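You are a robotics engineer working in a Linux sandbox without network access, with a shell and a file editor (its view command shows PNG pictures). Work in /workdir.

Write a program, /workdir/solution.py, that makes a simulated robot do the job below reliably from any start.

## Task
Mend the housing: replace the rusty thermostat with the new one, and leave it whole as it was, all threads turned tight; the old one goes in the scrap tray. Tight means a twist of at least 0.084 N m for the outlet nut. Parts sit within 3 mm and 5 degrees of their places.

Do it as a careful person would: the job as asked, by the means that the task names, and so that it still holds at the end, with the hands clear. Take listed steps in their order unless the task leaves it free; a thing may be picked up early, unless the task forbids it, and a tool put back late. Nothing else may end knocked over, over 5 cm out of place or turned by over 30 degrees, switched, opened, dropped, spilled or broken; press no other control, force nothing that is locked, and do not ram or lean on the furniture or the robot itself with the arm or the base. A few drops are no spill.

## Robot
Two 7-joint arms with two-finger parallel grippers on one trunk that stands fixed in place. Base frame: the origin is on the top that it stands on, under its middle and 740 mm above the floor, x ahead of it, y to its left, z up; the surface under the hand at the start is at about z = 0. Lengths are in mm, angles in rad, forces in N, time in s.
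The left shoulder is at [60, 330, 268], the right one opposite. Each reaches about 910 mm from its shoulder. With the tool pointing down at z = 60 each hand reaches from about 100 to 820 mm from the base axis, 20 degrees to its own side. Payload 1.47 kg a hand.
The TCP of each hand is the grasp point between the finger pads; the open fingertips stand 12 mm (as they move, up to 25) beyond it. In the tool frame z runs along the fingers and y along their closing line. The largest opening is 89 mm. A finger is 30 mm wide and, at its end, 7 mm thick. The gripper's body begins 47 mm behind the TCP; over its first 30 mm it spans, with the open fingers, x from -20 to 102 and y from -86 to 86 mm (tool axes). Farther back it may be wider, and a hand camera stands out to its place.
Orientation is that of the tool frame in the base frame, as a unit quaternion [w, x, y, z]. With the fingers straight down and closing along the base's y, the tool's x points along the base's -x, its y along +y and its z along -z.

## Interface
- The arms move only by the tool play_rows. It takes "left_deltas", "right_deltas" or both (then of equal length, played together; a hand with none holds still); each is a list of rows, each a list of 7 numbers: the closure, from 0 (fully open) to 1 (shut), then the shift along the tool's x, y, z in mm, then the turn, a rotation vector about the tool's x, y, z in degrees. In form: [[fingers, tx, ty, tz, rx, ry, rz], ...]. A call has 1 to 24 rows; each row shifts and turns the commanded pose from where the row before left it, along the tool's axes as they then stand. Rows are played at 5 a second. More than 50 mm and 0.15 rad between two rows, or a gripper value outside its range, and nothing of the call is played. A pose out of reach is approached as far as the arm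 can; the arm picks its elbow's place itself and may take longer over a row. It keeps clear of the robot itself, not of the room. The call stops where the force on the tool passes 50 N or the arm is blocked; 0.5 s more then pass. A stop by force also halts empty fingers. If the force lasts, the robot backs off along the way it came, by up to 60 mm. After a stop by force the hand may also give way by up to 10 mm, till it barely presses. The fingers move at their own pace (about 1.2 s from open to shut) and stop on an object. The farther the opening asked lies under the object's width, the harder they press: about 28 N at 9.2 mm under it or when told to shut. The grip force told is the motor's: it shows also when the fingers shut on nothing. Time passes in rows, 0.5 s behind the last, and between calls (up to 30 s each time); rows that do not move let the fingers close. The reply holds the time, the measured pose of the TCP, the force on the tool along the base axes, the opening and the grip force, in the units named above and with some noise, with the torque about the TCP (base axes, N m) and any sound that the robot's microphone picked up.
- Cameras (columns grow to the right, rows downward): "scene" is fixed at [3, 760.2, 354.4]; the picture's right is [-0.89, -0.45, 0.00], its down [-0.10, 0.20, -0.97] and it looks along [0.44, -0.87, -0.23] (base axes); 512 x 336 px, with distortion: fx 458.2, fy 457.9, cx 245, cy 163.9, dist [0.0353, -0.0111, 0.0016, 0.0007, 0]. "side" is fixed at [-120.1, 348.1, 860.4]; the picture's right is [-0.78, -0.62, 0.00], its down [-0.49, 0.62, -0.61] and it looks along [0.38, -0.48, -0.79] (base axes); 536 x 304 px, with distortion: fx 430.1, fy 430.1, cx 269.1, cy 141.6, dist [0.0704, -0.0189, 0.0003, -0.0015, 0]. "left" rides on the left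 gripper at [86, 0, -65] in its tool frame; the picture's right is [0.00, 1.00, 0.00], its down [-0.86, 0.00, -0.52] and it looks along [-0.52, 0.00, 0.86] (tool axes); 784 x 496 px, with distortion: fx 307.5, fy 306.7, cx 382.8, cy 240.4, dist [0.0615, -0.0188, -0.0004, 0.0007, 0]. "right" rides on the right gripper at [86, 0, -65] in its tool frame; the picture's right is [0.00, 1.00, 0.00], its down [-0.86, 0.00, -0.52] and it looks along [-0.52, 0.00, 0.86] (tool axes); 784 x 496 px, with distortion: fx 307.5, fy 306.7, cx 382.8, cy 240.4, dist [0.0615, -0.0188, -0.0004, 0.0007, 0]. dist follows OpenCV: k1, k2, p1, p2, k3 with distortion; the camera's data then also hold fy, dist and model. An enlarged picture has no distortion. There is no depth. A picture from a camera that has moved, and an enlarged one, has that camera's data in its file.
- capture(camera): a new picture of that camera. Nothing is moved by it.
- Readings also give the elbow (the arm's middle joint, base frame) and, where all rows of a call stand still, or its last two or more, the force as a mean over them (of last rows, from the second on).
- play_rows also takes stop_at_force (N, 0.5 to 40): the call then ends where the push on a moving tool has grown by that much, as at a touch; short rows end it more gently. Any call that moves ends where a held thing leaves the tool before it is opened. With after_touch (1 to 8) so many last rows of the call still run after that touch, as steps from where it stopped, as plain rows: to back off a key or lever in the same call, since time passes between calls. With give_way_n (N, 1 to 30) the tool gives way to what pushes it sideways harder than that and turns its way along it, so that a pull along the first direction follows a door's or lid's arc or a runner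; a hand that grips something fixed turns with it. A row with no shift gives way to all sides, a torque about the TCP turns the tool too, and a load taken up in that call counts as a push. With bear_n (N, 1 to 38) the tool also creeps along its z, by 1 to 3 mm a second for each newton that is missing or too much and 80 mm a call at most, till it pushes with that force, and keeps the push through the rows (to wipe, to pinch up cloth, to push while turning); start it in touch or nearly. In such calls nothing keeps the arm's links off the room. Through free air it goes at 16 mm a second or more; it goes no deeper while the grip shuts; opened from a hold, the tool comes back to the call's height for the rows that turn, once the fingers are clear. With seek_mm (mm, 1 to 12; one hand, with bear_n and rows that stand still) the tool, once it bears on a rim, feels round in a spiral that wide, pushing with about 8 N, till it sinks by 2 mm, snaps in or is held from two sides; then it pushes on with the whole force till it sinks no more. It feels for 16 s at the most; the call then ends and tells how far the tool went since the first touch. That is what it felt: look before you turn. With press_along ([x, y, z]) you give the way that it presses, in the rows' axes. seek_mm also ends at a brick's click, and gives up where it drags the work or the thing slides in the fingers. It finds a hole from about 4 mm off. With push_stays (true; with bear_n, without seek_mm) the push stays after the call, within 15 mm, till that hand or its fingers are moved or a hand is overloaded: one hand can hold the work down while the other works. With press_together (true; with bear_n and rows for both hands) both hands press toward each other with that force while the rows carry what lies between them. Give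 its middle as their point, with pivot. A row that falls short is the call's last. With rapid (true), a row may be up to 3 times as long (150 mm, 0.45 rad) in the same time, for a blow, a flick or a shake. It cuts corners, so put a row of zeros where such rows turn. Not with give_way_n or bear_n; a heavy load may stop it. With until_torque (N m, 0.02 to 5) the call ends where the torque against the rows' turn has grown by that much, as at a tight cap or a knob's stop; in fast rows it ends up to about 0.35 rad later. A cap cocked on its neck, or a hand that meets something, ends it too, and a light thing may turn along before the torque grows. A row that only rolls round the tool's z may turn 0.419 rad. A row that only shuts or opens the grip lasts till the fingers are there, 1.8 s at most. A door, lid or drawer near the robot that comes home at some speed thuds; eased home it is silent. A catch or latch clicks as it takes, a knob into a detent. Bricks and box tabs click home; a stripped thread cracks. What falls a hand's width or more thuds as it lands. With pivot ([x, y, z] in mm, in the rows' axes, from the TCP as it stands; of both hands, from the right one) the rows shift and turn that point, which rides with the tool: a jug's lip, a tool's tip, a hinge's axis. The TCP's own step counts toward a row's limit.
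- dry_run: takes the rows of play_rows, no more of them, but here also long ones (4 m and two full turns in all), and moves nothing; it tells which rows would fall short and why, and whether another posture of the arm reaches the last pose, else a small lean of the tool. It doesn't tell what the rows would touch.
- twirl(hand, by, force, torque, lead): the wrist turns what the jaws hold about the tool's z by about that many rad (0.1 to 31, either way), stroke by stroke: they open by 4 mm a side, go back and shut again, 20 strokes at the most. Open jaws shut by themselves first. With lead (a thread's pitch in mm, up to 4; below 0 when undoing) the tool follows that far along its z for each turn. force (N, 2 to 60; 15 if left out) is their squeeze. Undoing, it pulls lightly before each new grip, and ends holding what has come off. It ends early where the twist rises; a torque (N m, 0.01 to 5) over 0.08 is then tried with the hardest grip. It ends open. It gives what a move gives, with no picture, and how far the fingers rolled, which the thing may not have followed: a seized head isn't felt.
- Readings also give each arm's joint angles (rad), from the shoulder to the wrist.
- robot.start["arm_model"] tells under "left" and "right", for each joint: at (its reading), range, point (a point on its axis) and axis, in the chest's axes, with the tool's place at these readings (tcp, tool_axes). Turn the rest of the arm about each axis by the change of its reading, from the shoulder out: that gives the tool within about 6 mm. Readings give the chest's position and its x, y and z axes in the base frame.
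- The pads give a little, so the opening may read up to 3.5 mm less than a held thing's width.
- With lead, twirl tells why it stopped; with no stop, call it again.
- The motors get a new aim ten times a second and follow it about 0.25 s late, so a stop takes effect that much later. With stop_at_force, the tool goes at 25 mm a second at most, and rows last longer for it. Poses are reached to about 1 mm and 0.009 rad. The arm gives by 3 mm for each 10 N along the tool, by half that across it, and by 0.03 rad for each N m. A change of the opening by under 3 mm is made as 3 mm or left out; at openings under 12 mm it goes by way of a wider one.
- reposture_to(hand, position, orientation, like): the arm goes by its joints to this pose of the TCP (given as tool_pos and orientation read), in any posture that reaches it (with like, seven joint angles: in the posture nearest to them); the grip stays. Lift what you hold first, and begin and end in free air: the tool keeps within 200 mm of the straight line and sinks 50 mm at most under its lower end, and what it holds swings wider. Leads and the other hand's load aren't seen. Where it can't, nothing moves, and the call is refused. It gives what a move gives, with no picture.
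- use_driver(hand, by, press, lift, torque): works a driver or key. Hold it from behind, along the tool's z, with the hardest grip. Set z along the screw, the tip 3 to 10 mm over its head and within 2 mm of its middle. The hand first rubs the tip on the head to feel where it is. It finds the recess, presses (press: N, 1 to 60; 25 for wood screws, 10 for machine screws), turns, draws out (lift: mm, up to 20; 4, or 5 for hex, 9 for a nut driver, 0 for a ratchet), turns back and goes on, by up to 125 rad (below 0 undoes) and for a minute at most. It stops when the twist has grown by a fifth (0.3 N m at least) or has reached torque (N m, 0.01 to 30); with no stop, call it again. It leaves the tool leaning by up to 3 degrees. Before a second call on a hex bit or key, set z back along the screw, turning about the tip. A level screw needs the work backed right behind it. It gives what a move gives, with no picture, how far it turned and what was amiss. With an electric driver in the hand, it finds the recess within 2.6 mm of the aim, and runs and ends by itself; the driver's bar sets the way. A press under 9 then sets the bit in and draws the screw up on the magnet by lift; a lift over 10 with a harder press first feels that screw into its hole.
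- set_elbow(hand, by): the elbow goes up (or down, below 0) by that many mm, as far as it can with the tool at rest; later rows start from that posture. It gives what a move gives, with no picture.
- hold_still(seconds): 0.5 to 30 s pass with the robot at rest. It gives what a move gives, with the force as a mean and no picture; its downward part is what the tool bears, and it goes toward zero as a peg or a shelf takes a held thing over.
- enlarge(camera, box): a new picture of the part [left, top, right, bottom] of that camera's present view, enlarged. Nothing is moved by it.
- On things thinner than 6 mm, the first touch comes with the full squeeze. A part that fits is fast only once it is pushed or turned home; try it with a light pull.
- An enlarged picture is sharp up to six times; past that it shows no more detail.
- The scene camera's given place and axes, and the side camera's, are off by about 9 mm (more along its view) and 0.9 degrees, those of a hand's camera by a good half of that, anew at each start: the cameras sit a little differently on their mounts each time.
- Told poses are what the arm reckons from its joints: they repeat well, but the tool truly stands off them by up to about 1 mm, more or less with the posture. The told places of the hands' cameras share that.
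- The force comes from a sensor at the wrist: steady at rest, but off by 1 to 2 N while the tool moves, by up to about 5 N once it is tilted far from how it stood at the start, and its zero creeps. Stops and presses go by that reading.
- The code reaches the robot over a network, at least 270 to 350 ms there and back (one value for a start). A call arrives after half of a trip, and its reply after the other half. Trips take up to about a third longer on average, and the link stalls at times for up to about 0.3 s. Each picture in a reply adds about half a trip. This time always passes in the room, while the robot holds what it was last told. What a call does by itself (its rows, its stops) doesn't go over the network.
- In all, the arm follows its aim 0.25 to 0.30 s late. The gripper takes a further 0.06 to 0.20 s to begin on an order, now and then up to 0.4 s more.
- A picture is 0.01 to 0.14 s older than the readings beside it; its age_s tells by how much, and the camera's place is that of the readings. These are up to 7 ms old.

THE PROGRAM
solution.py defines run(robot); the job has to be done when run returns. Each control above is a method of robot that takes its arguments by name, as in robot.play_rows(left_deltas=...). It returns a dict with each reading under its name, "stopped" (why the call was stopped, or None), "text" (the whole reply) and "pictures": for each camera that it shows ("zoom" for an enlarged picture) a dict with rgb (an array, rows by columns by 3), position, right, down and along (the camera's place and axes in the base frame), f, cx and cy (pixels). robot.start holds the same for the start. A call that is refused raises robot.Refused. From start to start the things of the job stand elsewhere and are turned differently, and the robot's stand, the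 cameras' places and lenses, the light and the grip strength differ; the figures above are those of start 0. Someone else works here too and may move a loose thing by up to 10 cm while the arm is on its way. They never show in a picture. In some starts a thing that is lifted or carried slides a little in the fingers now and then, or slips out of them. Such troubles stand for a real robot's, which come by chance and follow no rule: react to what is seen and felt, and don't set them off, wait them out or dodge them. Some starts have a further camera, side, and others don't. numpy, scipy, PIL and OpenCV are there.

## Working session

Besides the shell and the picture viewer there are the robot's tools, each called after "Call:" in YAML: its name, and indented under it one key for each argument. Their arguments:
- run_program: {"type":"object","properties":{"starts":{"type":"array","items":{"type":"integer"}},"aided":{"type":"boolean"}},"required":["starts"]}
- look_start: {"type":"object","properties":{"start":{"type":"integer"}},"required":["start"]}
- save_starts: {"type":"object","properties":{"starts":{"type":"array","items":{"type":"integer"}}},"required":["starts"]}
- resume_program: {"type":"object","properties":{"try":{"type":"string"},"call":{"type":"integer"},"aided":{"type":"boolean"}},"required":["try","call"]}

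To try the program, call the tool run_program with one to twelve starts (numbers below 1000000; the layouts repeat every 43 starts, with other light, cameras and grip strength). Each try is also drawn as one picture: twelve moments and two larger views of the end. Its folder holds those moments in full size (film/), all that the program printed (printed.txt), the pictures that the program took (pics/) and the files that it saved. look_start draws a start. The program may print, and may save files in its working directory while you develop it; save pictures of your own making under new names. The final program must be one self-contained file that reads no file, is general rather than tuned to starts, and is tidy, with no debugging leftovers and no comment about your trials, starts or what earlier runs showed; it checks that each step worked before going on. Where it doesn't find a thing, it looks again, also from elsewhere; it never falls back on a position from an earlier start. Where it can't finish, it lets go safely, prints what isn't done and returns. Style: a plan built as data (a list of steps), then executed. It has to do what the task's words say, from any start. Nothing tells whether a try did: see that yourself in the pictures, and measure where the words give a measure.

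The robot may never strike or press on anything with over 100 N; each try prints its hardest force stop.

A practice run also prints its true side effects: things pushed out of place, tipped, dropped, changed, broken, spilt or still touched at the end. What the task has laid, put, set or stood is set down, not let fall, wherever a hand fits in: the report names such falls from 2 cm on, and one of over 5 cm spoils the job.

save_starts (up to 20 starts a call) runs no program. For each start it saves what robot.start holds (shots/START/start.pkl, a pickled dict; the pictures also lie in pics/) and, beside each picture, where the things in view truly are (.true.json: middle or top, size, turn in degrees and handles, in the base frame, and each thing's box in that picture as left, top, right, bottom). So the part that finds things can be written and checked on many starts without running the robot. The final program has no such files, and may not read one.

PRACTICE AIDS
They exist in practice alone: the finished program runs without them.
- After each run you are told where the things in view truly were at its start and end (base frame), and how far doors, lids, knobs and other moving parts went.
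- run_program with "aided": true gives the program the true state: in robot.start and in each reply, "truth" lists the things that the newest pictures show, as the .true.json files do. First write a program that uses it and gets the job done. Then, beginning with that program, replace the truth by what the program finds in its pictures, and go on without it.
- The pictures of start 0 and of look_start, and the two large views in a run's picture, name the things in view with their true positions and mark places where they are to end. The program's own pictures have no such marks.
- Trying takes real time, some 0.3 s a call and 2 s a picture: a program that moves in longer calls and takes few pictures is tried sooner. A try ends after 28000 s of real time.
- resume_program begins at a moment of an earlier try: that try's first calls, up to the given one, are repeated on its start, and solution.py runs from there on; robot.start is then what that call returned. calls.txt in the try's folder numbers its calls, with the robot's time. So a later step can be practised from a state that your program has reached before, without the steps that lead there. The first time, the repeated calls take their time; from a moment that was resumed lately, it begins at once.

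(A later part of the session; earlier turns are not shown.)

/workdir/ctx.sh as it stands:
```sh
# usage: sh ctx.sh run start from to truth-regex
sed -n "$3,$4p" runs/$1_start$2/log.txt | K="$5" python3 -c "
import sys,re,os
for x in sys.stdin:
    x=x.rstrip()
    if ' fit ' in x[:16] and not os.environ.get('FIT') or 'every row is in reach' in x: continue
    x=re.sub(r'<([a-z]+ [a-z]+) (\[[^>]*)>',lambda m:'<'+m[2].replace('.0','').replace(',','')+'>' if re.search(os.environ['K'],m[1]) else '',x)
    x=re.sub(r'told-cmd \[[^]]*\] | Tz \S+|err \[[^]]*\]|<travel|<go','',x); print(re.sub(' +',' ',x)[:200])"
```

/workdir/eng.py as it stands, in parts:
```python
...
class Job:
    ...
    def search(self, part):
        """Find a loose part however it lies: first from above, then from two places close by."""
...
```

Call:
run_program:
  starts: [301,302,303,304,305,306,307,308,309,310,311,312]
  aided: true

```text
start 301: the program ran to its end; ended at 729 s after 260 calls; force stops 0; side effects: none; picture: runs/044_start301/film.png
truly, at the start (base frame, mm): new thermostat middle [312.0, 175.0, 21.0], turned -51.0 degrees; outlet gasket middle [218.0, 50.0, 64.0], turned -90.0 degrees; water outlet middle [246.0, 50.0, 102.0], turned -90.0 degrees; outlet nut middle [230.0, 99.0, 90.0], turned -90.0 degrees; outlet nut middle [230.0, 1.0, 90.0], turned -90.0 degrees; scrap tray top [260.0, -270.0, 4.0], turned -90.0 degrees; thermostat leaflet middle [511.0, 109.0, 133.0], turned -94.0 degrees; spares board middle [240.0, 340.0, 17.0], turned -90.0 degrees; thermostat housing middle [226.0, 50.0, 49.0], turned -90.0 degrees; scrap tray middle [260.0, -270.0, 15.0], turned -90.0 degrees
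truly, at the end (base frame, mm): 
setback (stand up lie=False): the fingers met something on the way to the first nut
setback (stand up lie=False): the fingers met something on the way to the first nut
setback (stand up lie=False): the fingers met something on the way to the first nut
STOPPED HERE 260
END 729.2 260 pics 58 cpu 184.661934147

start 302: the program ran to its end; ended at 444 s after 172 calls; force stops 0; side effects: none; picture: runs/044_start302/film.png
truly, at the start (base frame, mm): new thermostat middle [273.0, 81.0, 21.0], turned -163.0 degrees; outlet gasket middle [450.0, 18.0, 64.0], turned 0.0 degrees; water outlet middle [450.0, 46.0, 102.0], turned 0.0 degrees; outlet nut middle [401.0, 30.0, 90.0], turned 0.0 degrees; outlet nut middle [499.0, 30.0, 90.0], turned 0.0 degrees; scrap tray top [770.0, 60.0, 4.0], turned 0.0 degrees; thermostat leaflet middle [367.0, 336.0, 133.0], turned 4.0 degrees; thermostat housing middle [450.0, 26.0, 49.0], turned 0.0 degrees; spares board middle [160.0, 40.0, 17.0], turned 0.0 degrees
truly, at the end (base frame, mm): new thermostat middle [273.0, 81.0, 21.0], turned -163.0 degrees; outlet gasket middle [450.0, 18.0, 64.0], turned 0.0 degrees; water outlet middle [450.0, 46.0, 102.0], turned 0.0 degrees; outlet nut middle [315.0, -35.0, 5.0], turned -116.0 degrees; outlet nut middle [499.0, 30.0, 90.0], turned 0.0 degrees; scrap tray top [770.0, 60.0, 4.0], turned 0.0 degrees; thermostat housing middle [450.0, 26.0, 49.0], turned 0.0 degrees; spares board middle [160.0, 40.0, 17.0], turned 0.0 degrees; thermostat leaflet middle [367.0, 336.0, 133.0], turned 4.0 degrees
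SLIDE first nut [ 0.87 -1.13 -2.26] [-0.19  0.04  0.07]
STOPPED HERE 172
END 443.1 172 pics 36 cpu 105.288991134

start 303: the program ran to its end; ended at 456 s after 165 calls; force stops 0; side effects: none; picture: runs/044_start303/film.png
truly, at the start (base frame, mm): new thermostat middle [338.0, -23.0, 21.0], turned 39.0 degrees; outlet gasket middle [500.0, 18.0, 64.0], turned 0.0 degrees; water outlet middle [500.0, 46.0, 102.0], turned 0.0 degrees; outlet nut middle [451.0, 30.0, 90.0], turned 0.0 degrees; outlet nut middle [549.0, 30.0, 90.0], turned 0.0 degrees; scrap tray top [820.0, 60.0, 4.0], turned 0.0 degrees; thermostat leaflet middle [564.0, 279.0, 133.0], turned 1.0 degrees; thermostat housing middle [500.0, 26.0, 49.0], turned 0.0 degrees; spares board middle [210.0, 40.0, 17.0], turned 0.0 degrees
truly, at the end (base frame, mm): new thermostat middle [338.0, -23.0, 21.0], turned 39.0 degrees; outlet gasket middle [500.0, 18.0, 64.0], turned 0.0 degrees; water outlet middle [500.0, 46.0, 102.0], turned 0.0 degrees; outlet nut middle [615.0, -64.0, 5.0], turned 175.0 degrees; outlet nut middle [549.0, 30.0, 90.0], turned 0.0 degrees; scrap tray top [820.0, 60.0, 4.0], turned 0.0 degrees; thermostat housing middle [500.0, 26.0, 49.0], turned 0.0 degrees; scrap tray middle [820.0, 60.0, 15.0], turned 0.0 degrees; thermostat leaflet middle [564.0, 279.0, 133.0], turned 1.0 degrees
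SLIDE first nut [-0.78  0.   -0.03] [ 0.94  2.96 -0.08]
STOPPED HERE 165
END 455.6 165 pics 36 cpu 105.636422484

start 304: the program ran to its end; ended at 343 s after 115 calls; force stops 0; side effects: none; picture: runs/044_start304/film.png
truly, at the start (base frame, mm): new thermostat middle [419.0, -10.0, 21.0], turned 159.0 degrees; outlet gasket middle [550.0, 18.0, 64.0], turned 0.0 degrees; water outlet middle [550.0, 46.0, 102.0], turned 0.0 degrees; outlet nut middle [501.0, 30.0, 90.0], turned 0.0 degrees; outlet nut middle [599.0, 30.0, 90.0], turned 0.0 degrees; scrap tray top [870.0, 60.0, 4.0], turned 0.0 degrees; thermostat leaflet middle [489.0, 309.0, 133.0], turned -10.0 degrees; thermostat housing middle [550.0, 26.0, 49.0], turned 0.0 degrees; spares board middle [260.0, 40.0, 17.0], turned 0.0 degrees
truly, at the end (base frame, mm): new thermostat middle [419.0, -10.0, 21.0], turned 159.0 degrees; outlet gasket middle [550.0, 19.0, 64.0], turned 0.0 degrees; water outlet middle [535.0, -153.0, 37.0], turned 105.0 degrees; outlet nut middle [440.0, -100.0, 5.0], turned -121.0 degrees; outlet nut middle [370.0, -90.0, 5.0], turned -180.0 degrees; rusty thermostat middle [550.0, 30.0, 56.0], turned 0.0 degrees; scrap tray top [870.0, 60.0, 4.0], turned 0.0 degrees; thermostat housing middle [550.0, 26.0, 49.0], turned 0.0 degrees; spares board middle [260.0, 40.0, 17.0], turned 0.0 degrees; thermostat leaflet middle [489.0, 309.0, 133.0], turned -10.0 degrees; scrap tray middle [870.0, 60.0, 15.0], turned 0.0 degrees
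STOPPED HERE 115
END 342.1 115 pics 25 cpu 32.52165511

start 305: the program ran to its end; ended at 466 s after 169 calls; force stops 0; side effects: none; picture: runs/044_start305/film.png
truly, at the start (base frame, mm): new thermostat middle [416.0, 122.0, 21.0], turned -110.0 degrees; outlet gasket middle [550.0, 18.0, 64.0], turned 0.0 degrees; water outlet middle [550.0, 46.0, 102.0], turned 0.0 degrees; outlet nut middle [501.0, 30.0, 90.0], turned 0.0 degrees; outlet nut middle [599.0, 30.0, 90.0], turned 0.0 degrees; scrap tray top [870.0, 60.0, 4.0], turned 0.0 degrees; thermostat leaflet middle [431.0, 312.0, 133.0], turned -8.0 degrees; spares board middle [260.0, 40.0, 17.0], turned 0.0 degrees; thermostat housing middle [550.0, 26.0, 49.0], turned 0.0 degrees
truly, at the end (base frame, mm): new thermostat middle [416.0, 122.0, 21.0], turned -110.0 degrees; outlet gasket middle [550.0, 18.0, 64.0], turned 0.0 degrees; water outlet middle [550.0, 46.0, 102.0], turned 0.0 degrees; outlet nut middle [350.0, 56.0, 5.0], turned -55.0 degrees; outlet nut middle [599.0, 30.0, 90.0], turned 0.0 degrees; scrap tray top [870.0, 60.0, 4.0], turned 0.0 degrees; spares board middle [260.0, 40.0, 17.0], turned 0.0 degrees; thermostat housing middle [550.0, 26.0, 49.0], turned 0.0 degrees; thermostat leaflet middle [431.0, 312.0, 133.0], turned -8.0 degrees
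SLIDE first nut [ 1.37 -2.31  1.31] [ 3.04  1.44 -0.09]
STOPPED HERE 169
END 465.8 169 pics 38 cpu 106.726142371

start 306: the program ran to its end; ended at 465 s after 174 calls; force stops 0; side effects: none; picture: runs/044_start306/film.png
truly, at the start (base frame, mm): new thermostat middle [197.0, 202.0, 21.0], turned -133.0 degrees; outlet gasket middle [218.0, 50.0, 64.0], turned -90.0 degrees; water outlet middle [246.0, 50.0, 102.0], turned -90.0 degrees; outlet nut middle [230.0, 99.0, 90.0], turned -90.0 degrees; outlet nut middle [230.0, 1.0, 90.0], turned -90.0 degrees; scrap tray top [260.0, -270.0, 4.0], turned -90.0 degrees; thermostat leaflet middle [516.0, -18.0, 133.0], turned -83.0 degrees; spares board middle [240.0, 340.0, 17.0], turned -90.0 degrees; scrap tray middle [260.0, -270.0, 15.0], turned -90.0 degrees; thermostat housing middle [226.0, 50.0, 49.0], turned -90.0 degrees
truly, at the end (base frame, mm): new thermostat middle [197.0, 202.0, 21.0], turned -133.0 degrees; outlet gasket middle [218.0, 49.0, 64.0], turned -90.0 degrees; water outlet middle [246.0, 49.0, 102.0], turned -90.0 degrees; outlet nut middle [315.0, 170.0, 5.0], turned 143.0 degrees; outlet nut middle [230.0, 0.0, 90.0], turned -90.0 degrees; scrap tray top [260.0, -270.0, 4.0], turned -90.0 degrees; thermostat housing middle [226.0, 49.0, 49.0], turned -90.0 degrees; spares board middle [240.0, 340.0, 17.0], turned -90.0 degrees; thermostat leaflet middle [516.0, -18.0, 133.0], turned -83.0 degrees
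SLIDE first nut [-1.29  1.66  0.71] [ 1.41  0.73 -0.31]
STOPPED HERE 174
END 464.0 174 pics 36 cpu 101.96915412

start 307: the program ran to its end; ended at 531 s after 195 calls; force stops 0; side effects: none; picture: runs/044_start307/film.png
truly, at the start (base frame, mm): new thermostat middle [330.0, 166.0, 21.0], turned 21.0 degrees; outlet gasket middle [218.0, 50.0, 64.0], turned -90.0 degrees; water outlet middle [246.0, 50.0, 102.0], turned -90.0 degrees; outlet nut middle [230.0, 99.0, 90.0], turned -90.0 degrees; outlet nut middle [230.0, 1.0, 90.0], turned -90.0 degrees; scrap tray top [260.0, -270.0, 4.0], turned -90.0 degrees; thermostat leaflet middle [528.0, 77.0, 133.0], turned -86.0 degrees; spares board middle [240.0, 340.0, 17.0], turned -90.0 degrees; scrap tray middle [260.0, -270.0, 15.0], turned -90.0 degrees; thermostat housing middle [226.0, 50.0, 49.0], turned -90.0 degrees
truly, at the end (base frame, mm): new thermostat middle [330.0, 166.0, 21.0], turned 21.0 degrees; outlet gasket middle [219.0, 52.0, 64.0], turned -88.0 degrees; water outlet middle [247.0, 53.0, 102.0], turned -88.0 degrees; outlet nut middle [380.0, -200.0, 5.0], turned -115.0 degrees; outlet nut middle [233.0, 3.0, 90.0], turned -88.0 degrees; scrap tray top [260.0, -270.0, 4.0], turned -90.0 degrees; scrap tray middle [260.0, -270.0, 15.0], turned -90.0 degrees; thermostat housing middle [227.0, 52.0, 49.0], turned -88.0 degrees; thermostat leaflet middle [528.0, 77.0, 133.0], turned -86.0 degrees
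setback (stand up lie=True): something is in the way of the first nut
SLIDE first nut [-1.22 -1.37  1.46] [-1.38  0.4   1.14]
setback (stand up lie=False): something is in the way of the first nut
STOPPED HERE 195
END 530.0 195 pics 40 cpu 100.132207457

start 308: the program ran to its end; ended at 362 s after 120 calls; force stops 0; side effects: none; picture: runs/044_start308/film.png
truly, at the start (base frame, mm): new thermostat middle [231.0, 227.0, 21.0], turned -70.0 degrees; outlet gasket middle [550.0, 18.0, 64.0], turned 0.0 degrees; water outlet middle [550.0, 46.0, 102.0], turned 0.0 degrees; outlet nut middle [501.0, 30.0, 90.0], turned 0.0 degrees; outlet nut middle [599.0, 30.0, 90.0], turned 0.0 degrees; scrap tray top [870.0, 60.0, 4.0], turned 0.0 degrees; spares board middle [260.0, 40.0, 17.0], turned 0.0 degrees; thermostat housing middle [550.0, 26.0, 49.0], turned 0.0 degrees; thermostat leaflet middle [660.0, 253.0, 133.0], turned 1.0 degrees
truly, at the end (base frame, mm): new thermostat middle [231.0, 227.0, 21.0], turned -70.0 degrees; outlet gasket middle [550.0, 18.0, 64.0], turned 0.0 degrees; water outlet middle [535.0, -154.0, 37.0], turned 105.0 degrees; outlet nut middle [405.0, 70.0, 5.0], turned -151.0 degrees; outlet nut middle [370.0, 136.0, 5.0], turned -103.0 degrees; rusty thermostat middle [550.0, 30.0, 56.0], turned 0.0 degrees; scrap tray top [870.0, 60.0, 4.0], turned 0.0 degrees; thermostat housing middle [550.0, 26.0, 49.0], turned 0.0 degrees; spares board middle [260.0, 40.0, 17.0], turned 0.0 degrees; thermostat leaflet middle [660.0, 253.0, 133.0], turned 1.0 degrees; scrap tray middle [870.0, 60.0, 15.0], turned 0.0 degrees
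STOPPED HERE 120
END 361.2 120 pics 26 cpu 32.929076535

start 309: the program ran to its end; ended at 467 s after 169 calls; force stops 0; side effects: none; picture: runs/044_start309/film.png
truly, at the start (base frame, mm): new thermostat middle [250.0, 198.0, 21.0], turned 170.0 degrees; outlet gasket middle [218.0, 50.0, 64.0], turned -90.0 degrees; water outlet middle [246.0, 50.0, 102.0], turned -90.0 degrees; outlet nut middle [230.0, 99.0, 90.0], turned -90.0 degrees; outlet nut middle [230.0, 1.0, 90.0], turned -90.0 degrees; scrap tray top [260.0, -270.0, 4.0], turned -90.0 degrees; thermostat leaflet middle [499.0, 1.0, 133.0], turned -89.0 degrees; scrap tray middle [260.0, -270.0, 15.0], turned -90.0 degrees; thermostat housing middle [226.0, 50.0, 49.0], turned -90.0 degrees; spares board middle [240.0, 340.0, 17.0], turned -90.0 degrees
truly, at the end (base frame, mm): new thermostat middle [250.0, 198.0, 21.0], turned 170.0 degrees; outlet gasket middle [218.0, 50.0, 64.0], turned -90.0 degrees; water outlet middle [246.0, 50.0, 102.0], turned -90.0 degrees; outlet nut middle [328.0, 143.0, 5.0], turned -39.0 degrees; outlet nut middle [230.0, 1.0, 90.0], turned -90.0 degrees; scrap tray top [260.0, -270.0, 4.0], turned -90.0 degrees; thermostat housing middle [226.0, 50.0, 49.0], turned -90.0 degrees; spares board middle [240.0, 340.0, 17.0], turned -90.0 degrees; thermostat leaflet middle [499.0, 1.0, 133.0], turned -89.0 degrees
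SLIDE first nut [2.34 0.14 0.78] [ 0.65 -1.06 -0.62]
STOPPED HERE 169
END 466.4 169 pics 36 cpu 100.682686488

start 310: the program ran to its end; ended at 723 s after 278 calls; force stops 0; side effects: stat nut is still touched; picture: runs/044_start310/film.png
truly, at the start (base frame, mm): new thermostat middle [364.0, 169.0, 21.0], turned 26.0 degrees; outlet gasket middle [218.0, 50.0, 64.0], turned -90.0 degrees; water outlet middle [246.0, 50.0, 102.0], turned -90.0 degrees; outlet nut middle [230.0, 99.0, 90.0], turned -90.0 degrees; outlet nut middle [230.0, 1.0, 90.0], turned -90.0 degrees; scrap tray top [260.0, -270.0, 4.0], turned -90.0 degrees; thermostat leaflet middle [541.0, -19.0, 133.0], turned -90.0 degrees; scrap tray middle [260.0, -270.0, 15.0], turned -90.0 degrees; thermostat housing middle [226.0, 50.0, 49.0], turned -90.0 degrees; spares board middle [240.0, 340.0, 17.0], turned -90.0 degrees
truly, at the end (base frame, mm): new thermostat middle [364.0, 169.0, 21.0], turned 26.0 degrees; outlet gasket middle [218.0, 50.0, 64.0], turned -90.0 degrees; water outlet middle [246.0, 50.0, 102.0], turned -90.0 degrees; outlet nut middle [268.0, 191.0, 8.0], turned 16.0 degrees; outlet nut middle [230.0, 1.0, 90.0], turned -90.0 degrees; scrap tray top [260.0, -270.0, 4.0], turned -90.0 degrees; spares board middle [240.0, 340.0, 17.0], turned -90.0 degrees; thermostat housing middle [226.0, 50.0, 49.0], turned -90.0 degrees; thermostat leaflet middle [541.0, -19.0, 133.0], turned -90.0 degrees
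setback (stand up lie=True): the first nut has slipped out of the fingers
setback (stand up lie=False): the first nut has slipped out of the fingers
SLIDE first nut [1.91 0.14 1.33] [-0.36 -1.33  0.06]
STOPPED HERE 278
END 722.6 278 pics 58 cpu 157.940474502

start 311: the program ran to its end; ended at 734 s after 271 calls; force stops 0; side effects: none; picture: runs/044_start311/film.png
truly, at the start (base frame, mm): new thermostat middle [348.0, 63.0, 21.0], turned -158.0 degrees; outlet gasket middle [500.0, 18.0, 64.0], turned 0.0 degrees; water outlet middle [500.0, 46.0, 102.0], turned 0.0 degrees; outlet nut middle [451.0, 30.0, 90.0], turned 0.0 degrees; outlet nut middle [549.0, 30.0, 90.0], turned 0.0 degrees; scrap tray top [820.0, 60.0, 4.0], turned 0.0 degrees; thermostat leaflet middle [502.0, 293.0, 133.0], turned -10.0 degrees; spares board middle [210.0, 40.0, 17.0], turned 0.0 degrees; thermostat housing middle [500.0, 26.0, 49.0], turned 0.0 degrees
truly, at the end (base frame, mm): new thermostat middle [348.0, 63.0, 21.0], turned -158.0 degrees; outlet gasket middle [500.0, 18.0, 64.0], turned 0.0 degrees; water outlet middle [500.0, 46.0, 102.0], turned 0.0 degrees; outlet nut middle [605.0, -80.0, 5.0], turned -60.0 degrees; outlet nut middle [549.0, 30.0, 90.0], turned 0.0 degrees; scrap tray top [820.0, 60.0, 4.0], turned 0.0 degrees; thermostat housing middle [500.0, 26.0, 49.0], turned 0.0 degrees; scrap tray middle [820.0, 60.0, 15.0], turned 0.0 degrees; thermostat leaflet middle [502.0, 293.0, 133.0], turned -10.0 degrees; spares board middle [210.0, 40.0, 17.0], turned 0.0 degrees
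setback (stand up lie=True): the first nut won't stand
STOPPED HERE 271
END 734.1 271 pics 54 cpu 144.432778634

start 312: the program ran to its end; ended at 355 s after 121 calls; force stops 0; side effects: none; picture: runs/044_start312/film.png
truly, at the start (base frame, mm): new thermostat middle [225.0, 202.0, 21.0], turned -11.0 degrees; outlet gasket middle [218.0, 50.0, 64.0], turned -90.0 degrees; water outlet middle [246.0, 50.0, 102.0], turned -90.0 degrees; outlet nut middle [230.0, 99.0, 90.0], turned -90.0 degrees; outlet nut middle [230.0, 1.0, 90.0], turned -90.0 degrees; scrap tray top [260.0, -270.0, 4.0], turned -90.0 degrees; thermostat leaflet middle [487.0, 63.0, 133.0], turned -86.0 degrees; spares board middle [240.0, 340.0, 17.0], turned -90.0 degrees; thermostat housing middle [226.0, 50.0, 49.0], turned -90.0 degrees; scrap tray middle [260.0, -270.0, 15.0], turned -90.0 degrees
truly, at the end (base frame, mm): new thermostat middle [225.0, 202.0, 21.0], turned -11.0 degrees; outlet gasket middle [222.0, 22.0, 64.0], turned -82.0 degrees; water outlet middle [308.0, -67.0, 37.0], turned 71.0 degrees; outlet nut middle [309.0, 165.0, 5.0], turned -180.0 degrees; outlet nut middle [305.0, 250.0, 5.0], turned 150.0 degrees; rusty thermostat middle [234.0, 23.0, 56.0], turned -83.0 degrees; scrap tray top [260.0, -270.0, 4.0], turned -90.0 degrees; thermostat housing middle [230.0, 22.0, 49.0], turned -82.0 degrees; thermostat leaflet middle [487.0, 63.0, 133.0], turned -86.0 degrees; scrap tray middle [260.0, -270.0, 15.0], turned -90.0 degrees
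setback (take off the first nut): the first nut has slipped out of the fingers
STOPPED HERE 121
END 354.4 121 pics 26 cpu 39.509336247
```

```bash
cd /workdir; cat > t58.py <<'E'
import glob,re,sys
for d in sorted(glob.glob(f'runs/{sys.argv[1]}_*')):
    L=open(d+'/log.txt').read().split('\n'); lastfit=None; out=[]; on=False
    for i,l in enumerate(L):
        if l.startswith('=== PHASE'): out.append('\n   '+l[4:]); on=True
        if m:=re.match(r' +fit (\w+ nut) \[(\S+) (\S+) (\S+) y\S+ t(\S+)\]',l): lastfit=m
        if not on: continue
        t=re.search(r' t([\d.]+)\]',l)
        if t: t=float(t[1]); t=round(min(t,180-t))
        if 'grip<close_on<turn_over' in l: out.append(f"| l{i+1} ({lastfit[2]},{lastfit[3]}) z{lastfit[4]} t{lastfit[5]} pick{t} w{re.search(r' w (\S+)',l)[1]}")
        if 'grip<back_off' in l: out.append(f"rel{t}")
        if l.startswith('setback'): out.append(f"!!l{i+1} "+l.split(': ')[1][:40])
        if l.startswith('done'): out.append('DONE')
    if out: print(d[5:],' '.join(out))
E
python3 t58.py 044
```

```text
044_start301 
   PHASE True 146.3 !!l186 the first nut is not where it was | l255 (315.4,3.0) z9.9 t0.0 pick60 w14.8 rel15 | l311 (361.0,94.3) z7.5 t89.8 pick6 w15.1 !!l314 the first nut has slipped out of the fin | l474 (332.5,114.1) z6.3 t89.8 pick6 w14.8 rel66 DONE 
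   PHASE False 466.6 !!l575 the fingers met something on the way to  !!l640 the fingers met something on the way to  !!l705 the fingers met something on the way to  !!l778 the fingers met something on the way to 
044_start302 
   PHASE True 139.8 | l184 (315.9,-35.8) z10.1 t0.0 pick60 w14.8 rel15 | l241 (356.7,146.5) z6.9 t89.8 pick6 w14.8 rel69 DONE 
   PHASE False 285.9 | l344 (318.1,-38.7) z9.8 t0.0 pick60 w14.8 rel15 | l407 (357.0,148.1) z6.6 t89.9 pick6 w14.8 rel69 DONE
044_start303 
   PHASE True 145.8 | l181 (615.7,-64.4) z10.3 t0.1 pick12 w14.7 rel61 | l240 (390.8,-114.2) z6.8 t89.7 pick6 w14.7 rel65 DONE 
   PHASE False 300.6 | l336 (615.2,-65.6) z10.1 t0.5 pick12 w14.7 rel60 | l395 (389.3,-113.4) z7.6 t90.1 pick6 w14.7 rel69 DONE
044_start305 
   PHASE True 153.5 | l211 (360.3,45.6) z10.3 t0.1 pick12 w14.8 rel61 | l268 (432.1,-170.0) z7.4 t89.9 pick6 w15.1 rel68 DONE 
   PHASE False 307.2 | l364 (349.5,56.1) z10.1 t0.4 pick12 w14.8 rel66 | l422 (433.4,-170.0) z7.7 t90.4 pick6 w14.8 rel68 DONE
044_start306 
   PHASE True 147.1 | l183 (316.2,175.5) z10.1 t0.1 pick12 w14.8 rel61 | l242 (351.8,248.3) z6.6 t89.7 pick6 w14.8 rel68 DONE 
   PHASE False 301.5 | l345 (313.8,172.9) z9.9 t0.3 pick12 w14.8 rel61 | l412 (350.9,248.1) z6.6 t89.9 pick18 w14.8 rel42 DONE
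044_start307 
   PHASE True 147.2 | l178 (240.2,200.4) z9.1 t0.4 pick12 w14.8 rel62 | l235 (363.8,53.4) z6.8 t89.9 pick6 w14.8 !!l245 something is in the way of the first nut rel64 DONE 
   PHASE False 333.3 | l355 (365.2,60.5) z10.0 t0.2 pick12 w14.8 !!l366 something is in the way of the first nut rel62 | l445 (369.0,67.9) z7.5 t90.1 pick6 w14.8 rel54 DONE
044_start309 
   PHASE True 153.8 | l179 (330.4,144.7) z10.8 t0.1 pick12 w14.8 rel61 | l243 (368.1,292.3) z6.1 t89.7 pick6 w14.8 rel66 DONE 
   PHASE False 308.6 | l337 (329.2,145.3) z9.3 t0.2 pick12 w14.8 rel62 | l397 (364.1,290.8) z6.6 t89.7 pick18 w14.8 rel42 DONE
044_start310 
   PHASE True 150.1 | l193 (242.0,199.5) z11.6 t0.1 pick12 w14.7 rel62 !!l254 the first nut is not where it was | l314 (421.7,77.4) z5.8 t90.1 pick30 w15.3 rel30 | l374 (265.1,192.6) z6.6 t89.7 pick6 w14.7 !!l378 the first nut has slipped out of the fin | l442 (334.0,-43.8) z10.5 t0.0 pick12 w14.7 rel63 | l501 (287.2,222.2) z7.5 t89.9 pick6 w14.7 rel69 DONE 
   PHASE False 543.8 | l598 (369.4,35.8) z10.0 t0.1 pick60 w14.7 !!l601 the first nut has slipped out of the fin | l663 (279.9,180.4) z9.3 t0.2 pick12 w14.7 rel62 | l726 (369.7,68.7) z8.6 t89.9 pick6 w14.7
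044_start311 
   PHASE True 153.0 | l181 (605.3,-79.5) z9.8 t0.3 pick12 w14.8 rel60 | l249 (402.8,138.7) z7.4 t90.3 pick6 w14.8 rel68 | l307 (605.5,-78.7) z10.3 t0.2 pick12 w14.8 rel63 | l364 (404.3,135.0) z7.0 t90.3 pick6 w15.1 rel69 | l423 (604.4,-78.8) z9.8 t0.1 pick12 w14.8 rel63 | l479 (403.9,137.1) z7.3 t90.5 pick6 w14.8 rel68 !!l492 the first nut won't stand | l561 (605.5,-79.0) z10.2 t0.2 pick12 w14.8 rel60 | l617 (403.8,137.3) z6.4 t90.3 pick6 w15.1 rel68
```

```bash
cd /workdir && echo == 301; sh ctx.sh 044 301 560 645 'outlet nut' | cut -c1-190; echo == 307;  FIT=1 sh ctx.sh 044 307 232 262 'outlet nut|housing' | cut -c1-210
```

```text
== 301
 507.6 #175 l move<turn_over<stand_up [390.9 -186.1 119.4 y179.9 t120.0] F [0.0, 0.3, 0.1] w 28.0 q3,7 -17 130
 510.5 #176 l feel<turn_over<stand_up [390.9 -186.1 69.3 y179.9 t120.0] F [0.2, 0.0, 0.3] w 28.0 q3,7 -17 136
 #177 look 
 512.1 #178 l feel<close_on<turn_over<stand_up [389.1 -185.1 61.3 y179.8 t120.0] F [0.1, -0.1, 0.2] w 28.0 q3,7 -17 136
 514.9 #179 l feel<close_on<turn_over<stand_up [389.2 -185.1 35.0 y179.8 t120.0] F [0.1, 0.3, 1.1] w 28.0 q3,7 -18 139 stopped in row 10 (left hand): the force on the tool changed by as much
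setback (stand up lie=False): the fingers met something on the way to the first nut
 516.4 #180 l grip<free_hand<recover [389.2 -185.1 35.0 y179.8 t120.0] F [0.2, 0.3, 0.4] w 40.0 q3,7 -18 139
 520.4 #181 l feel<free_hand<recover [389.2 -185.1 95.0 y179.8 t120.0] F [0.2, 0.2, 0.1] w 40.0 q3,7 -18 132
 525.6 #182 l feel<free_hand<recover [389.2 -185.0 205.0 y179.8 t0.0] F [0.3, -0.2, 0.3] w 40.0 q3,7 6 59
 528.3 #183 l move<look_from<locate [229.3 49.9 205.0 y179.8 t0.0] F [0.2, 0.1, 0.0] w 40.0 q3,7 5 56
 #184 look 
 532.4 #185 l move<look_from<search [403.1 -186.1 205.0 y179.8 t0.0] F [-0.2, 0.1, 0.0] w 59.9 q3,7 6 58
 #186 look 
 543.5 #187 l move<close_views<search [405.9 -229.0 129.6 y40.0 t0.0] F [0.3, -0.2, 1.4] w 59.9 q3,7 28 -71
 544.8 #188 set_elbow {'hand': 'left', 'by': 150} -> {'tool_pos': [406.8, -228.8, 130.2], 'elbow': [209.0, 142.9, 444.9], 'wrist_torque': [-0.03, 0.02, -0.01], 'gripper_width': 59.9} left ha
 547.6 #189 l feel<close_views<search [405.9 -229.0 79.6 y40.0 t0.0] F [0.1, 0.0, 0.2] w 59.9 q3,7 15 -75
 #190 look 
 551.8 #191 l feel<close_views<search<stand_up [361.0 -175.4 79.6 y40.0 t0.0] F [0.1, 0.1, 0.0] w 59.9 q3,7 17 -74
 #192 look 
 567.5 #198 l move<turn_over<stand_up [390.7 -186.2 119.4 y179.9 t120.0] F [0.2, 0.1, 0.4] w 28.0 q3,7 -10 130
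 570.3 #199 l feel<turn_over<stand_up [390.7 -186.2 69.4 y179.9 t120.0] F [0.2, 0.1, 0.2] w 28.0 q3,7 -10 136
 #200 look 
 571.9 #201 l feel<close_on<turn_over<stand_up [389.2 -185.2 61.3 y179.8 t120.0] F [0.1, 0.2, 0.2] w 28.0 q3,7 -10 137
 574.8 #202 l feel<close_on<turn_over<stand_up [389.2 -185.2 34.1 y179.8 t120.0] F [0.2, 0.5, 1.3] w 28.0 q3,7 -10 140 stopped in row 10 (left hand): the force on the tool changed by as much
setback (stand up lie=False): the fingers met something on the way to the first nut
 576.2 #203 l grip<free_hand<recover [389.2 -185.2 34.1 y179.8 t120.0] F [0.6, 0.6, 2.1] w 40.0 q3,7 -10 140
 580.4 #204 l feel<free_hand<recover [389.1 -185.2 94.1 y179.8 t120.0] F [0.0, 0.1, 0.2] w 40.0 q3,7 -10 133
 585.7 #205 l feel<free_hand<recover [389.1 -185.2 205.0 y179.9 t0.1] F [0.2, 0.4, -0.3] w 40.0 q3,7 13 61
 588.6 #206 l move<look_from<locate [229.4 49.8 205.0 y179.9 t0.1] F [0.1, -0.1, 0.1] w 40.0 q3,7 11 53
 #207 look 
== 307
 fit first nut [363.8 53.4 6.8 y-99.2 t89.9] sup 0.64 moved [-0.63 -0.57 0.12]
 253.8 #90 l feel<close_on<turn_over<stand_up [365.9 67.2 65.5 y-98.9 t6.1] F [0.1, -0.3, 0.0] w 28.1 q3,7 22 133
 256.6 #91 l feel<close_on<turn_over<stand_up [366.0 67.3 28.5 y-98.9 t6.1] F [0.3, -0.2, 0.1] w 28.1 q3,7 20 137
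 258.3 #92 l grip<close_on<turn_over<stand_up [366.0 67.3 28.5 y-98.9 t6.1] F [0.3, -0.1, 0.3] w 14.8 q3,7 20 137
 260.6 #93 l feel<lift<turn_over<stand_up [366.0 67.2 53.5 y-98.9 t6.1] F [0.0, -0.2, -0.2] w 14.8 q3,7 22 134
 269.6 #95 l move<set_down<turn_over [244.9 210.6 122.2 y65.0 t114.0] F [1.4, -1.2, 1.1] w 14.8 q3,7 -86 -139
 272.4 #96 l feel<set_down<turn_over [244.9 210.6 72.2 y65.0 t114.0] F [0.9, -1.0, 1.4] w 14.8 q3,7 -107 -143
 #97 look <[237 196 55] -115 151> <[230 1 90] -90 0> <[226 50 49] -90 0>
 fit first nut [239.7 199.7 49.4 y8.5 t28.2] sup 0.60 moved [ 0.08 -0.29 0.61]
 fit first nut [239.5 199.3 47.3 y8.8 t29.2] sup 0.59 moved [-0.12 -0.67 4.52]
 fit first nut [239.0 199.3 39.9 y9.0 t31.3] sup 0.37 moved [-0.56 -0.65 3.16]
 274.1 #98 l feel<set_down<turn_over<stand_up [244.7 210.2 68.9 y65.0 t115.7] F [1.2, -1.1, 1.3] w 14.8 q3,7 -106 -143
 276.6 #99 l feel<set_down<turn_over<stand_up [244.6 210.2 47.1 y65.0 t115.7] F [1.1, -1.4, 1.3] w 14.8 q3,7 -114 -143 stopped in row 8 (left hand): the force on the tool changed by as much as was ask
setback (stand up lie=True): something is in the way of the first nut
 280.7 #100 l feel<free_hand<recover [244.7 210.1 107.1 y65.0 t115.7] F [1.2, -1.3, 1.1] w 14.8 q3,7 -89 -140
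 290.4 #103 l move<set_down<put_away [363.1 49.0 121.9 y-100.0 t115.7] F [-0.4, -0.4, -2.4] w 14.8 q3,7 7 156
 293.2 #104 l feel<set_down<put_away [363.1 48.9 71.9 y-100.0 t115.7] F [-0.2, -0.3, -1.9] w 14.8 q3,7 6 159
 #105 look <[366 64 55] 80 149> <[230 1 90] -90 0> <[226 50 49] -90 0>
 fit first nut [365.6 59.3 49.8 y-156.9 t29.2] sup 0.61 moved [-0.07 -0.09 0.37]
 fit first nut [365.7 59.7 47.6 y-156.8 t29.9] sup 0.59 moved [0.02 0.3 4.17]
 fit first nut [366.4 60.0 39.8 y-157.3 t30.8] sup 0.39 moved [0.68 0.56 2.41]
 294.9 #106 l feel<set_down<put_away<free_hand<recover [363.2 48.9 69.0 y-100.0 t115.7] F [-0.2, -0.3, -2.1] w 14.8 q3,7 6 159
 297.4 #107 l feel<set_down<put_away<free_hand<recover [363.2 49.0 40.9 y-100.0 t115.7] F [-0.2, -0.3, -1.9] w 14.8 q3,7 6 160
 300.4 #108 l feel<set_down<put_away<free_hand<recover [363.1 48.9 24.5 y-100.0 t115.7] F [-0.3, -0.1, -1.1] w 14.8 q3,7 6 161 stopped in row 11 (left hand): the force on the tool changed by as much a
 301.9 #109 l grip<back_off<let_go<set_down<put_away [363.1 48.9 24.5 y-100.0 t115.7] F [-0.1, -0.1, -2.0] w 28.1 q3,7 6 161
 303.4 #110 l move<back_off<let_go<set_down<put_away [362.8 49.0 69.5 y-100.0 t115.7] F [0.0, -0.1, -2.3] w 28.1 q3,7 6 158
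 309.7 #111 l feel<free_hand<recover [362.8 49.0 205.0 y-100.0 t0.0] F [0.0, -0.3, 0.0] w 28.1 q3,7 3 122
 311.6 #112 l move<look_from<locate [230.5 48.8 205.0 y-108.8 t0.0] F [0.0, 0.1, 0.0] w 28.1 q3,7 11 125
 #113 look <[364 61 5] 80 180> <[230 1 90] -90 0> <[226 50 49] -90 0>
 fit model [231.5 48.6 -0.1 y-90.6 t0.2] sup 0.81 moved [ 1.01 -0.11 -0.11]
```

```bash
cd /workdir && echo == 311; FIT=1 sh ctx.sh 044 311 222 275 'outlet nut' | cut -c1-170; echo == 312; sh ctx.sh 044 312 1 500 'housing' | grep -A14 "FALSE HOLD" | cut -c1-190;  for k in 304 308; do sh ctx.sh 044 $k 1 500 'water' | grep -A12 "FALSE HOLD" | cut -c1-170; done
```

```text
== 311
 fit first nut [402.5 139.8 10.9 y-132.3 t90.0] sup 0.42 moved [ 0.09 -1.26 -0.62]
 fit first nut [402.3 140.2 11.4 y-130.6 t90.0] sup 0.38 moved [-0.13 -0.85 -0.14]
 fit first nut [395.9 133.0 8.6 y59.8 t90.0] sup 0.46 moved [-0.8 0.54 0.27]
 fit first nut [395.9 133.0 8.9 y59.1 t90.0] sup 0.45 moved [-0.78 0.49 0.55]
 fit first nut [395.9 133.1 8.7 y60.8 t90.0] sup 0.44 moved [-0.81 0.6 0.38]
 fit first nut [401.8 140.9 8.4 y-137.6 t90.0] sup 0.40 moved [-0.6 -0.16 0.13]
 fit first nut [402.1 141.2 8.2 y-131.5 t90.0] sup 0.40 moved [-0.32 0.12 -0.12]
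 fit first nut [401.7 141.1 8.5 y-135.6 t90.0] sup 0.39 moved [-0.74 0.07 0.23]
 fit first nut [403.8 137.6 7.1 y-21.6 t83.7] sup 0.73 moved [-0.01 -0.05 -0.03]
 fit first nut [403.9 137.2 7.6 y168.5 t82.5] sup 0.74 moved [-0. 0.01 -0. ]
 fit first nut [403.9 137.3 7.9 y-22.8 t82.9] sup 0.73 moved [ 0.01 -0.09 -0.06]
 fit first nut [403.8 137.3 7.4 y-12.0 t82.7] sup 0.74 moved [0. 0.04 0.01]
 fit first nut [403.4 137.6 6.5 y0.3 t83.4] sup 0.71 moved [ 0.2 0.01 -0.04]
 fit first nut [404.1 137.3 7.8 y171.2 t90.0] sup 0.55 moved [ 0.19 0.13 -0.48]
 fit first nut [404.0 137.7 7.7 y170.8 t90.0] sup 0.64 moved [ 0.13 0.56 -0.58]
 fit first nut [404.1 137.7 7.8 y170.3 t90.0] sup 0.60 moved [ 0.22 0.49 -0.45]
 fit first nut [393.6 139.9 8.0 y-15.4 t90.0] sup 0.60 moved [-0.2 0.67 -0.24]
 fit first nut [393.4 139.6 7.7 y-9.5 t90.0] sup 0.67 moved [-0.45 0.36 -0.51]
 fit first nut [393.6 140.4 7.9 y-13.7 t90.0] sup 0.58 moved [-0.19 1.1 -0.4 ]
 251.8 #85 r move<turn_over<stand_up [385.4 141.0 122.0 y-9.5 t6.0] F [0.3, 0.1, 0.0] w 28.1 q3,7 12 -105
 254.7 #86 r feel<turn_over<stand_up [385.4 140.9 72.0 y-9.5 t6.0] F [0.4, -0.3, -0.4] w 28.1 q3,7 10 -104
 #87 look <[398 140 7] 44 90> <[549 30 90] 0 0> 
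 fit first nut [402.8 138.7 7.4 y168.5 t90.3] sup 0.62 moved [-0.72 0.73 -0.31]
 256.6 #88 r feel<close_on<turn_over<stand_up [384.7 142.4 63.6 y-11.5 t6.3] F [0.2, -0.5, -0.4] w 28.1 q3,7 9 -101
 259.5 #89 r feel<close_on<turn_over<stand_up [384.7 142.4 26.5 y-11.5 t6.3] F [0.3, -0.3, 0.2] w 28.1 q3,7 8 -99
 261.2 #90 r grip<close_on<turn_over<stand_up [384.7 142.4 26.5 y-11.5 t6.3] F [0.4, -0.1, 1.7] w 14.8 q3,7 8 -99
 263.5 #91 r feel<lift<turn_over<stand_up [384.7 142.4 51.6 y-11.5 t6.3] F [0.2, -0.4, -0.7] w 14.8 q3,7 9 -100
 271.0 #93 r move<set_down<turn_over [611.9 -92.0 119.9 y-60.1 t110.9] F [-1.9, 2.4, -2.8] w 14.8 q3,7 11 -128
 273.9 #94 r feel<set_down<turn_over [611.9 -91.9 69.9 y-60.1 t110.9] F [-1.3, 2.4, -2.5] w 14.8 q3,7 11 -131
 #95 look <[604 -78 51] 120 14> <[549 30 90] 0 0> 
 fit first nut [604.6 -80.3 46.2 y120.2 t14.3] sup 0.77 moved [-0.28 0.37 0.1 ]
 fit first nut [604.3 -79.8 44.8 y120.2 t13.9] sup 0.82 moved [-0.64 0.82 4.7 ]
 fit first nut [605.1 -79.5 38.9 y119.5 t14.9] sup 0.40 moved [0.2 1.12 4.8 ]
 275.7 #96 r feel<set_down<turn_over<stand_up [612.2 -92.5 68.4 y-60.1 t111.8] F [-2.4, 2.5, -2.3] w 14.8 q3,7 10 -131
 278.0 #97 r feel<set_down<turn_over<stand_up [612.3 -92.4 40.4 y-60.1 t111.8] F [-1.5, 2.2, -2.7] w 14.8 q3,7 8 -133
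 280.9 #98 r feel<set_down<turn_over<stand_up [612.2 -92.4 25.0 y-60.1 t111.8] F [-2.0, 2.0, -1.5] w 14.8 q3,7 9 -133 stopped in row 11 (right hand): the force on the too
 282.5 #99 r grip<back_off<let_go<set_down<turn_over [612.2 -92.4 25.0 y-60.1 t111.8] F [-1.6, 2.3, -2.6] w 28.1 q3,7 9 -133
 284.0 #100 r move<back_off<let_go<set_down<turn_over [612.1 -92.5 70.0 y-60.1 t111.8] F [-1.8, 2.3, -2.7] w 28.1 q3,7 9 -131
 287.5 #101 r move<look_from<search [605.0 -80.0 205.0 y-60.1 t0.1] F [0.1, -0.2, -0.3] w 60.1 q3,7 -6 -97
 #102 look <[605 -79 5] 120 0> <[549 30 90] 0 0> 
 fit first nut [604.1 -76.8 10.8 y25.1 t148.9] sup 0.90 moved [-0.03 0.06 -0.02]
 fit first nut [603.5 -76.7 12.3 y54.5 t149.2] sup 0.86 moved [-0.11 0.07 -0.04]
 fit first nut [604.2 -76.8 11.3 y-50.5 t14.2] sup 0.88 moved [-0.13 0.16 -0.07]
 fit first nut [603.3 -76.3 14.1 y167.6 t146.4] sup 0.81 moved [-0.05 0.06 -0.02]
 fit first nut [604.5 -77.3 10.4 y-34.1 t13.6] sup 0.84 moved [-0.14 0.22 -0.08]
 fit first nut [604.0 -77.3 10.8 y46.6 t0.0] sup 0.80 moved [-1. 2. -0.74]
 fit first nut [604.1 -77.6 11.0 y26.1 t0.0] sup 0.74 moved [-0.86 1.7 -0.57]
 fit first nut [604.2 -77.6 11.0 y5.1 t0.0] sup 0.76 moved [-0.76 1.72 -0.61]
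 fit first nut [605.1 -78.9 1.2 y-177.4 t0.0] sup 0.72 moved [ 0.11 0.37 -0.07]
 fit first nut [605.1 -78.9 1.2 y-165.7 t0.0] sup 0.69 moved [ 0.17 0.41 -0.09]
 fit first nut [605.1 -79.0 1.2 y-128.2 t0.0] sup 0.72 moved [ 0.12 0.3 -0.04]
 297.2 #103 r move<close_views<search [629.0 -42.3 130.3 y180.0 t0.0] F [0.1, -0.2, -0.7] w 60.1 q3,7 -23 18
== 312
FALSE HOLD
 337.8 #113 l move<set_down<put_away [316.0 -103.1 112.0 y119.7 t0.1] F [1.0, 0.0, -2.4] w 32.4 q3,7 -20 -7
 340.7 #114 l feel<set_down<put_away [316.0 -103.0 74.5 y119.7 t0.1] F [0.4, -0.2, -1.7] w 31.9 q3,7 -18 -8 stopped in row 5 (left hand): the force on the tool changed by as much as was aske
 #115 look <[230 22 49] -82 0>
 342.8 #116 l grip<back_off<let_go<set_down<put_away [316.0 -103.0 74.5 y119.7 t0.1] F [1.1, -0.8, 0.6] w 52.3 q3,7 -18 -8
 344.2 #117 l move<back_off<let_go<set_down<put_away [316.0 -103.1 119.5 y119.7 t0.1] F [0.8, 0.0, -0.1] w 52.3 q3,7 -19 -6
 345.9 #118 l move<look_from<search [320.0 -110.0 205.0 y119.7 t0.0] F [0.7, -0.1, -0.1] w 60.5 q3,7 -18 -3
 #119 look <[230 22 49] -82 0>
 354.4 #120 l move<look_from<locate [323.0 -72.6 205.0 y119.7 t0.0] F [0.8, -0.3, -0.2] w 60.5 q3,7 -19 -5
 #121 look <[230 22 49] -82 0>
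done: take off the outlet
=== STEP 7 take off the gasket after call 121 t 354.4 cpu 40
STOPPED HERE 121
END 354.4 121 pics 26 cpu 39.509336247
FALSE HOLD
 325.9 #107 r move<set_down<put_away [542.2 -151.9 96.0 y-165.4 t0.1] F [0.3, 0.0, -2.4] w 32.1 q3,7 2 6
 328.7 #108 r feel<set_down<put_away [542.3 -152.0 61.0 y-165.4 t0.1] F [0.2, 0.6, -2.7] w 32.1 q3,7 2 7 stopped in row 5 (right hand): the force on the tool changed by a
 #109 look <[534 -153 37] 105 0> 
 331.0 #110 r grip<back_off<let_go<set_down<put_away [542.3 -152.0 61.0 y-165.4 t0.1] F [0.2, 0.5, -1.0] w 52.5 q3,7 2 7
 332.5 #111 r move<back_off<let_go<set_down<put_away [542.3 -152.0 106.0 y-165.4 t0.1] F [0.0, 0.1, -1.0] w 52.5 q3,7 2 6
 334.4 #112 r move<look_from<search [550.0 -150.0 205.0 y-165.4 t0.0] F [0.5, 0.2, -1.1] w 60.3 q3,7 2 6
 #113 look <[535 -153 37] 105 0> 
 342.1 #114 r move<look_from<locate [550.3 -149.4 205.0 y-165.6 t0.0] F [0.4, 0.1, -0.7] w 60.3 q3,7 2 6
 #115 look <[535 -153 37] 105 0> 
done: take off the outlet
=== STEP 7 take off the gasket after call 115 t 342.1 cpu 33
STOPPED HERE 115
FALSE HOLD
 344.8 #112 r move<set_down<put_away [542.3 -152.1 81.1 y-164.8 t0.1] F [0.5, -0.2, -2.0] w 32.0 q3,7 -8 3
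 347.2 #113 r feel<set_down<put_away [542.3 -152.1 61.6 y-164.8 t0.1] F [0.5, -0.6, -1.3] w 32.0 q3,7 -8 2 stopped in row 4 (right hand): the force on the tool changed by
 #114 look <[536 -153 37] 105 0> 
 349.4 #115 r grip<back_off<let_go<set_down<put_away [542.3 -152.1 61.6 y-164.8 t0.1] F [0.6, -0.6, 0.0] w 52.4 q3,7 -8 2
 350.9 #116 r move<back_off<let_go<set_down<put_away [542.3 -152.1 106.6 y-164.8 t0.1] F [0.5, -0.5, -0.3] w 52.4 q3,7 -8 3
 352.8 #117 r move<look_from<search [550.0 -150.0 205.0 y-164.8 t0.0] F [0.6, -0.4, 0.0] w 60.5 q3,7 -8 4
 #118 look <[535 -154 37] 105 0> 
 361.2 #119 r move<look_from<locate [550.6 -149.7 205.0 y-165.2 t0.0] F [0.5, -0.6, 0.0] w 60.5 q3,7 -8 4
 #120 look <[535 -154 37] 105 0> 
done: take off the outlet
=== STEP 7 take off the gasket after call 120 t 361.2 cpu 33
STOPPED HERE 120
```

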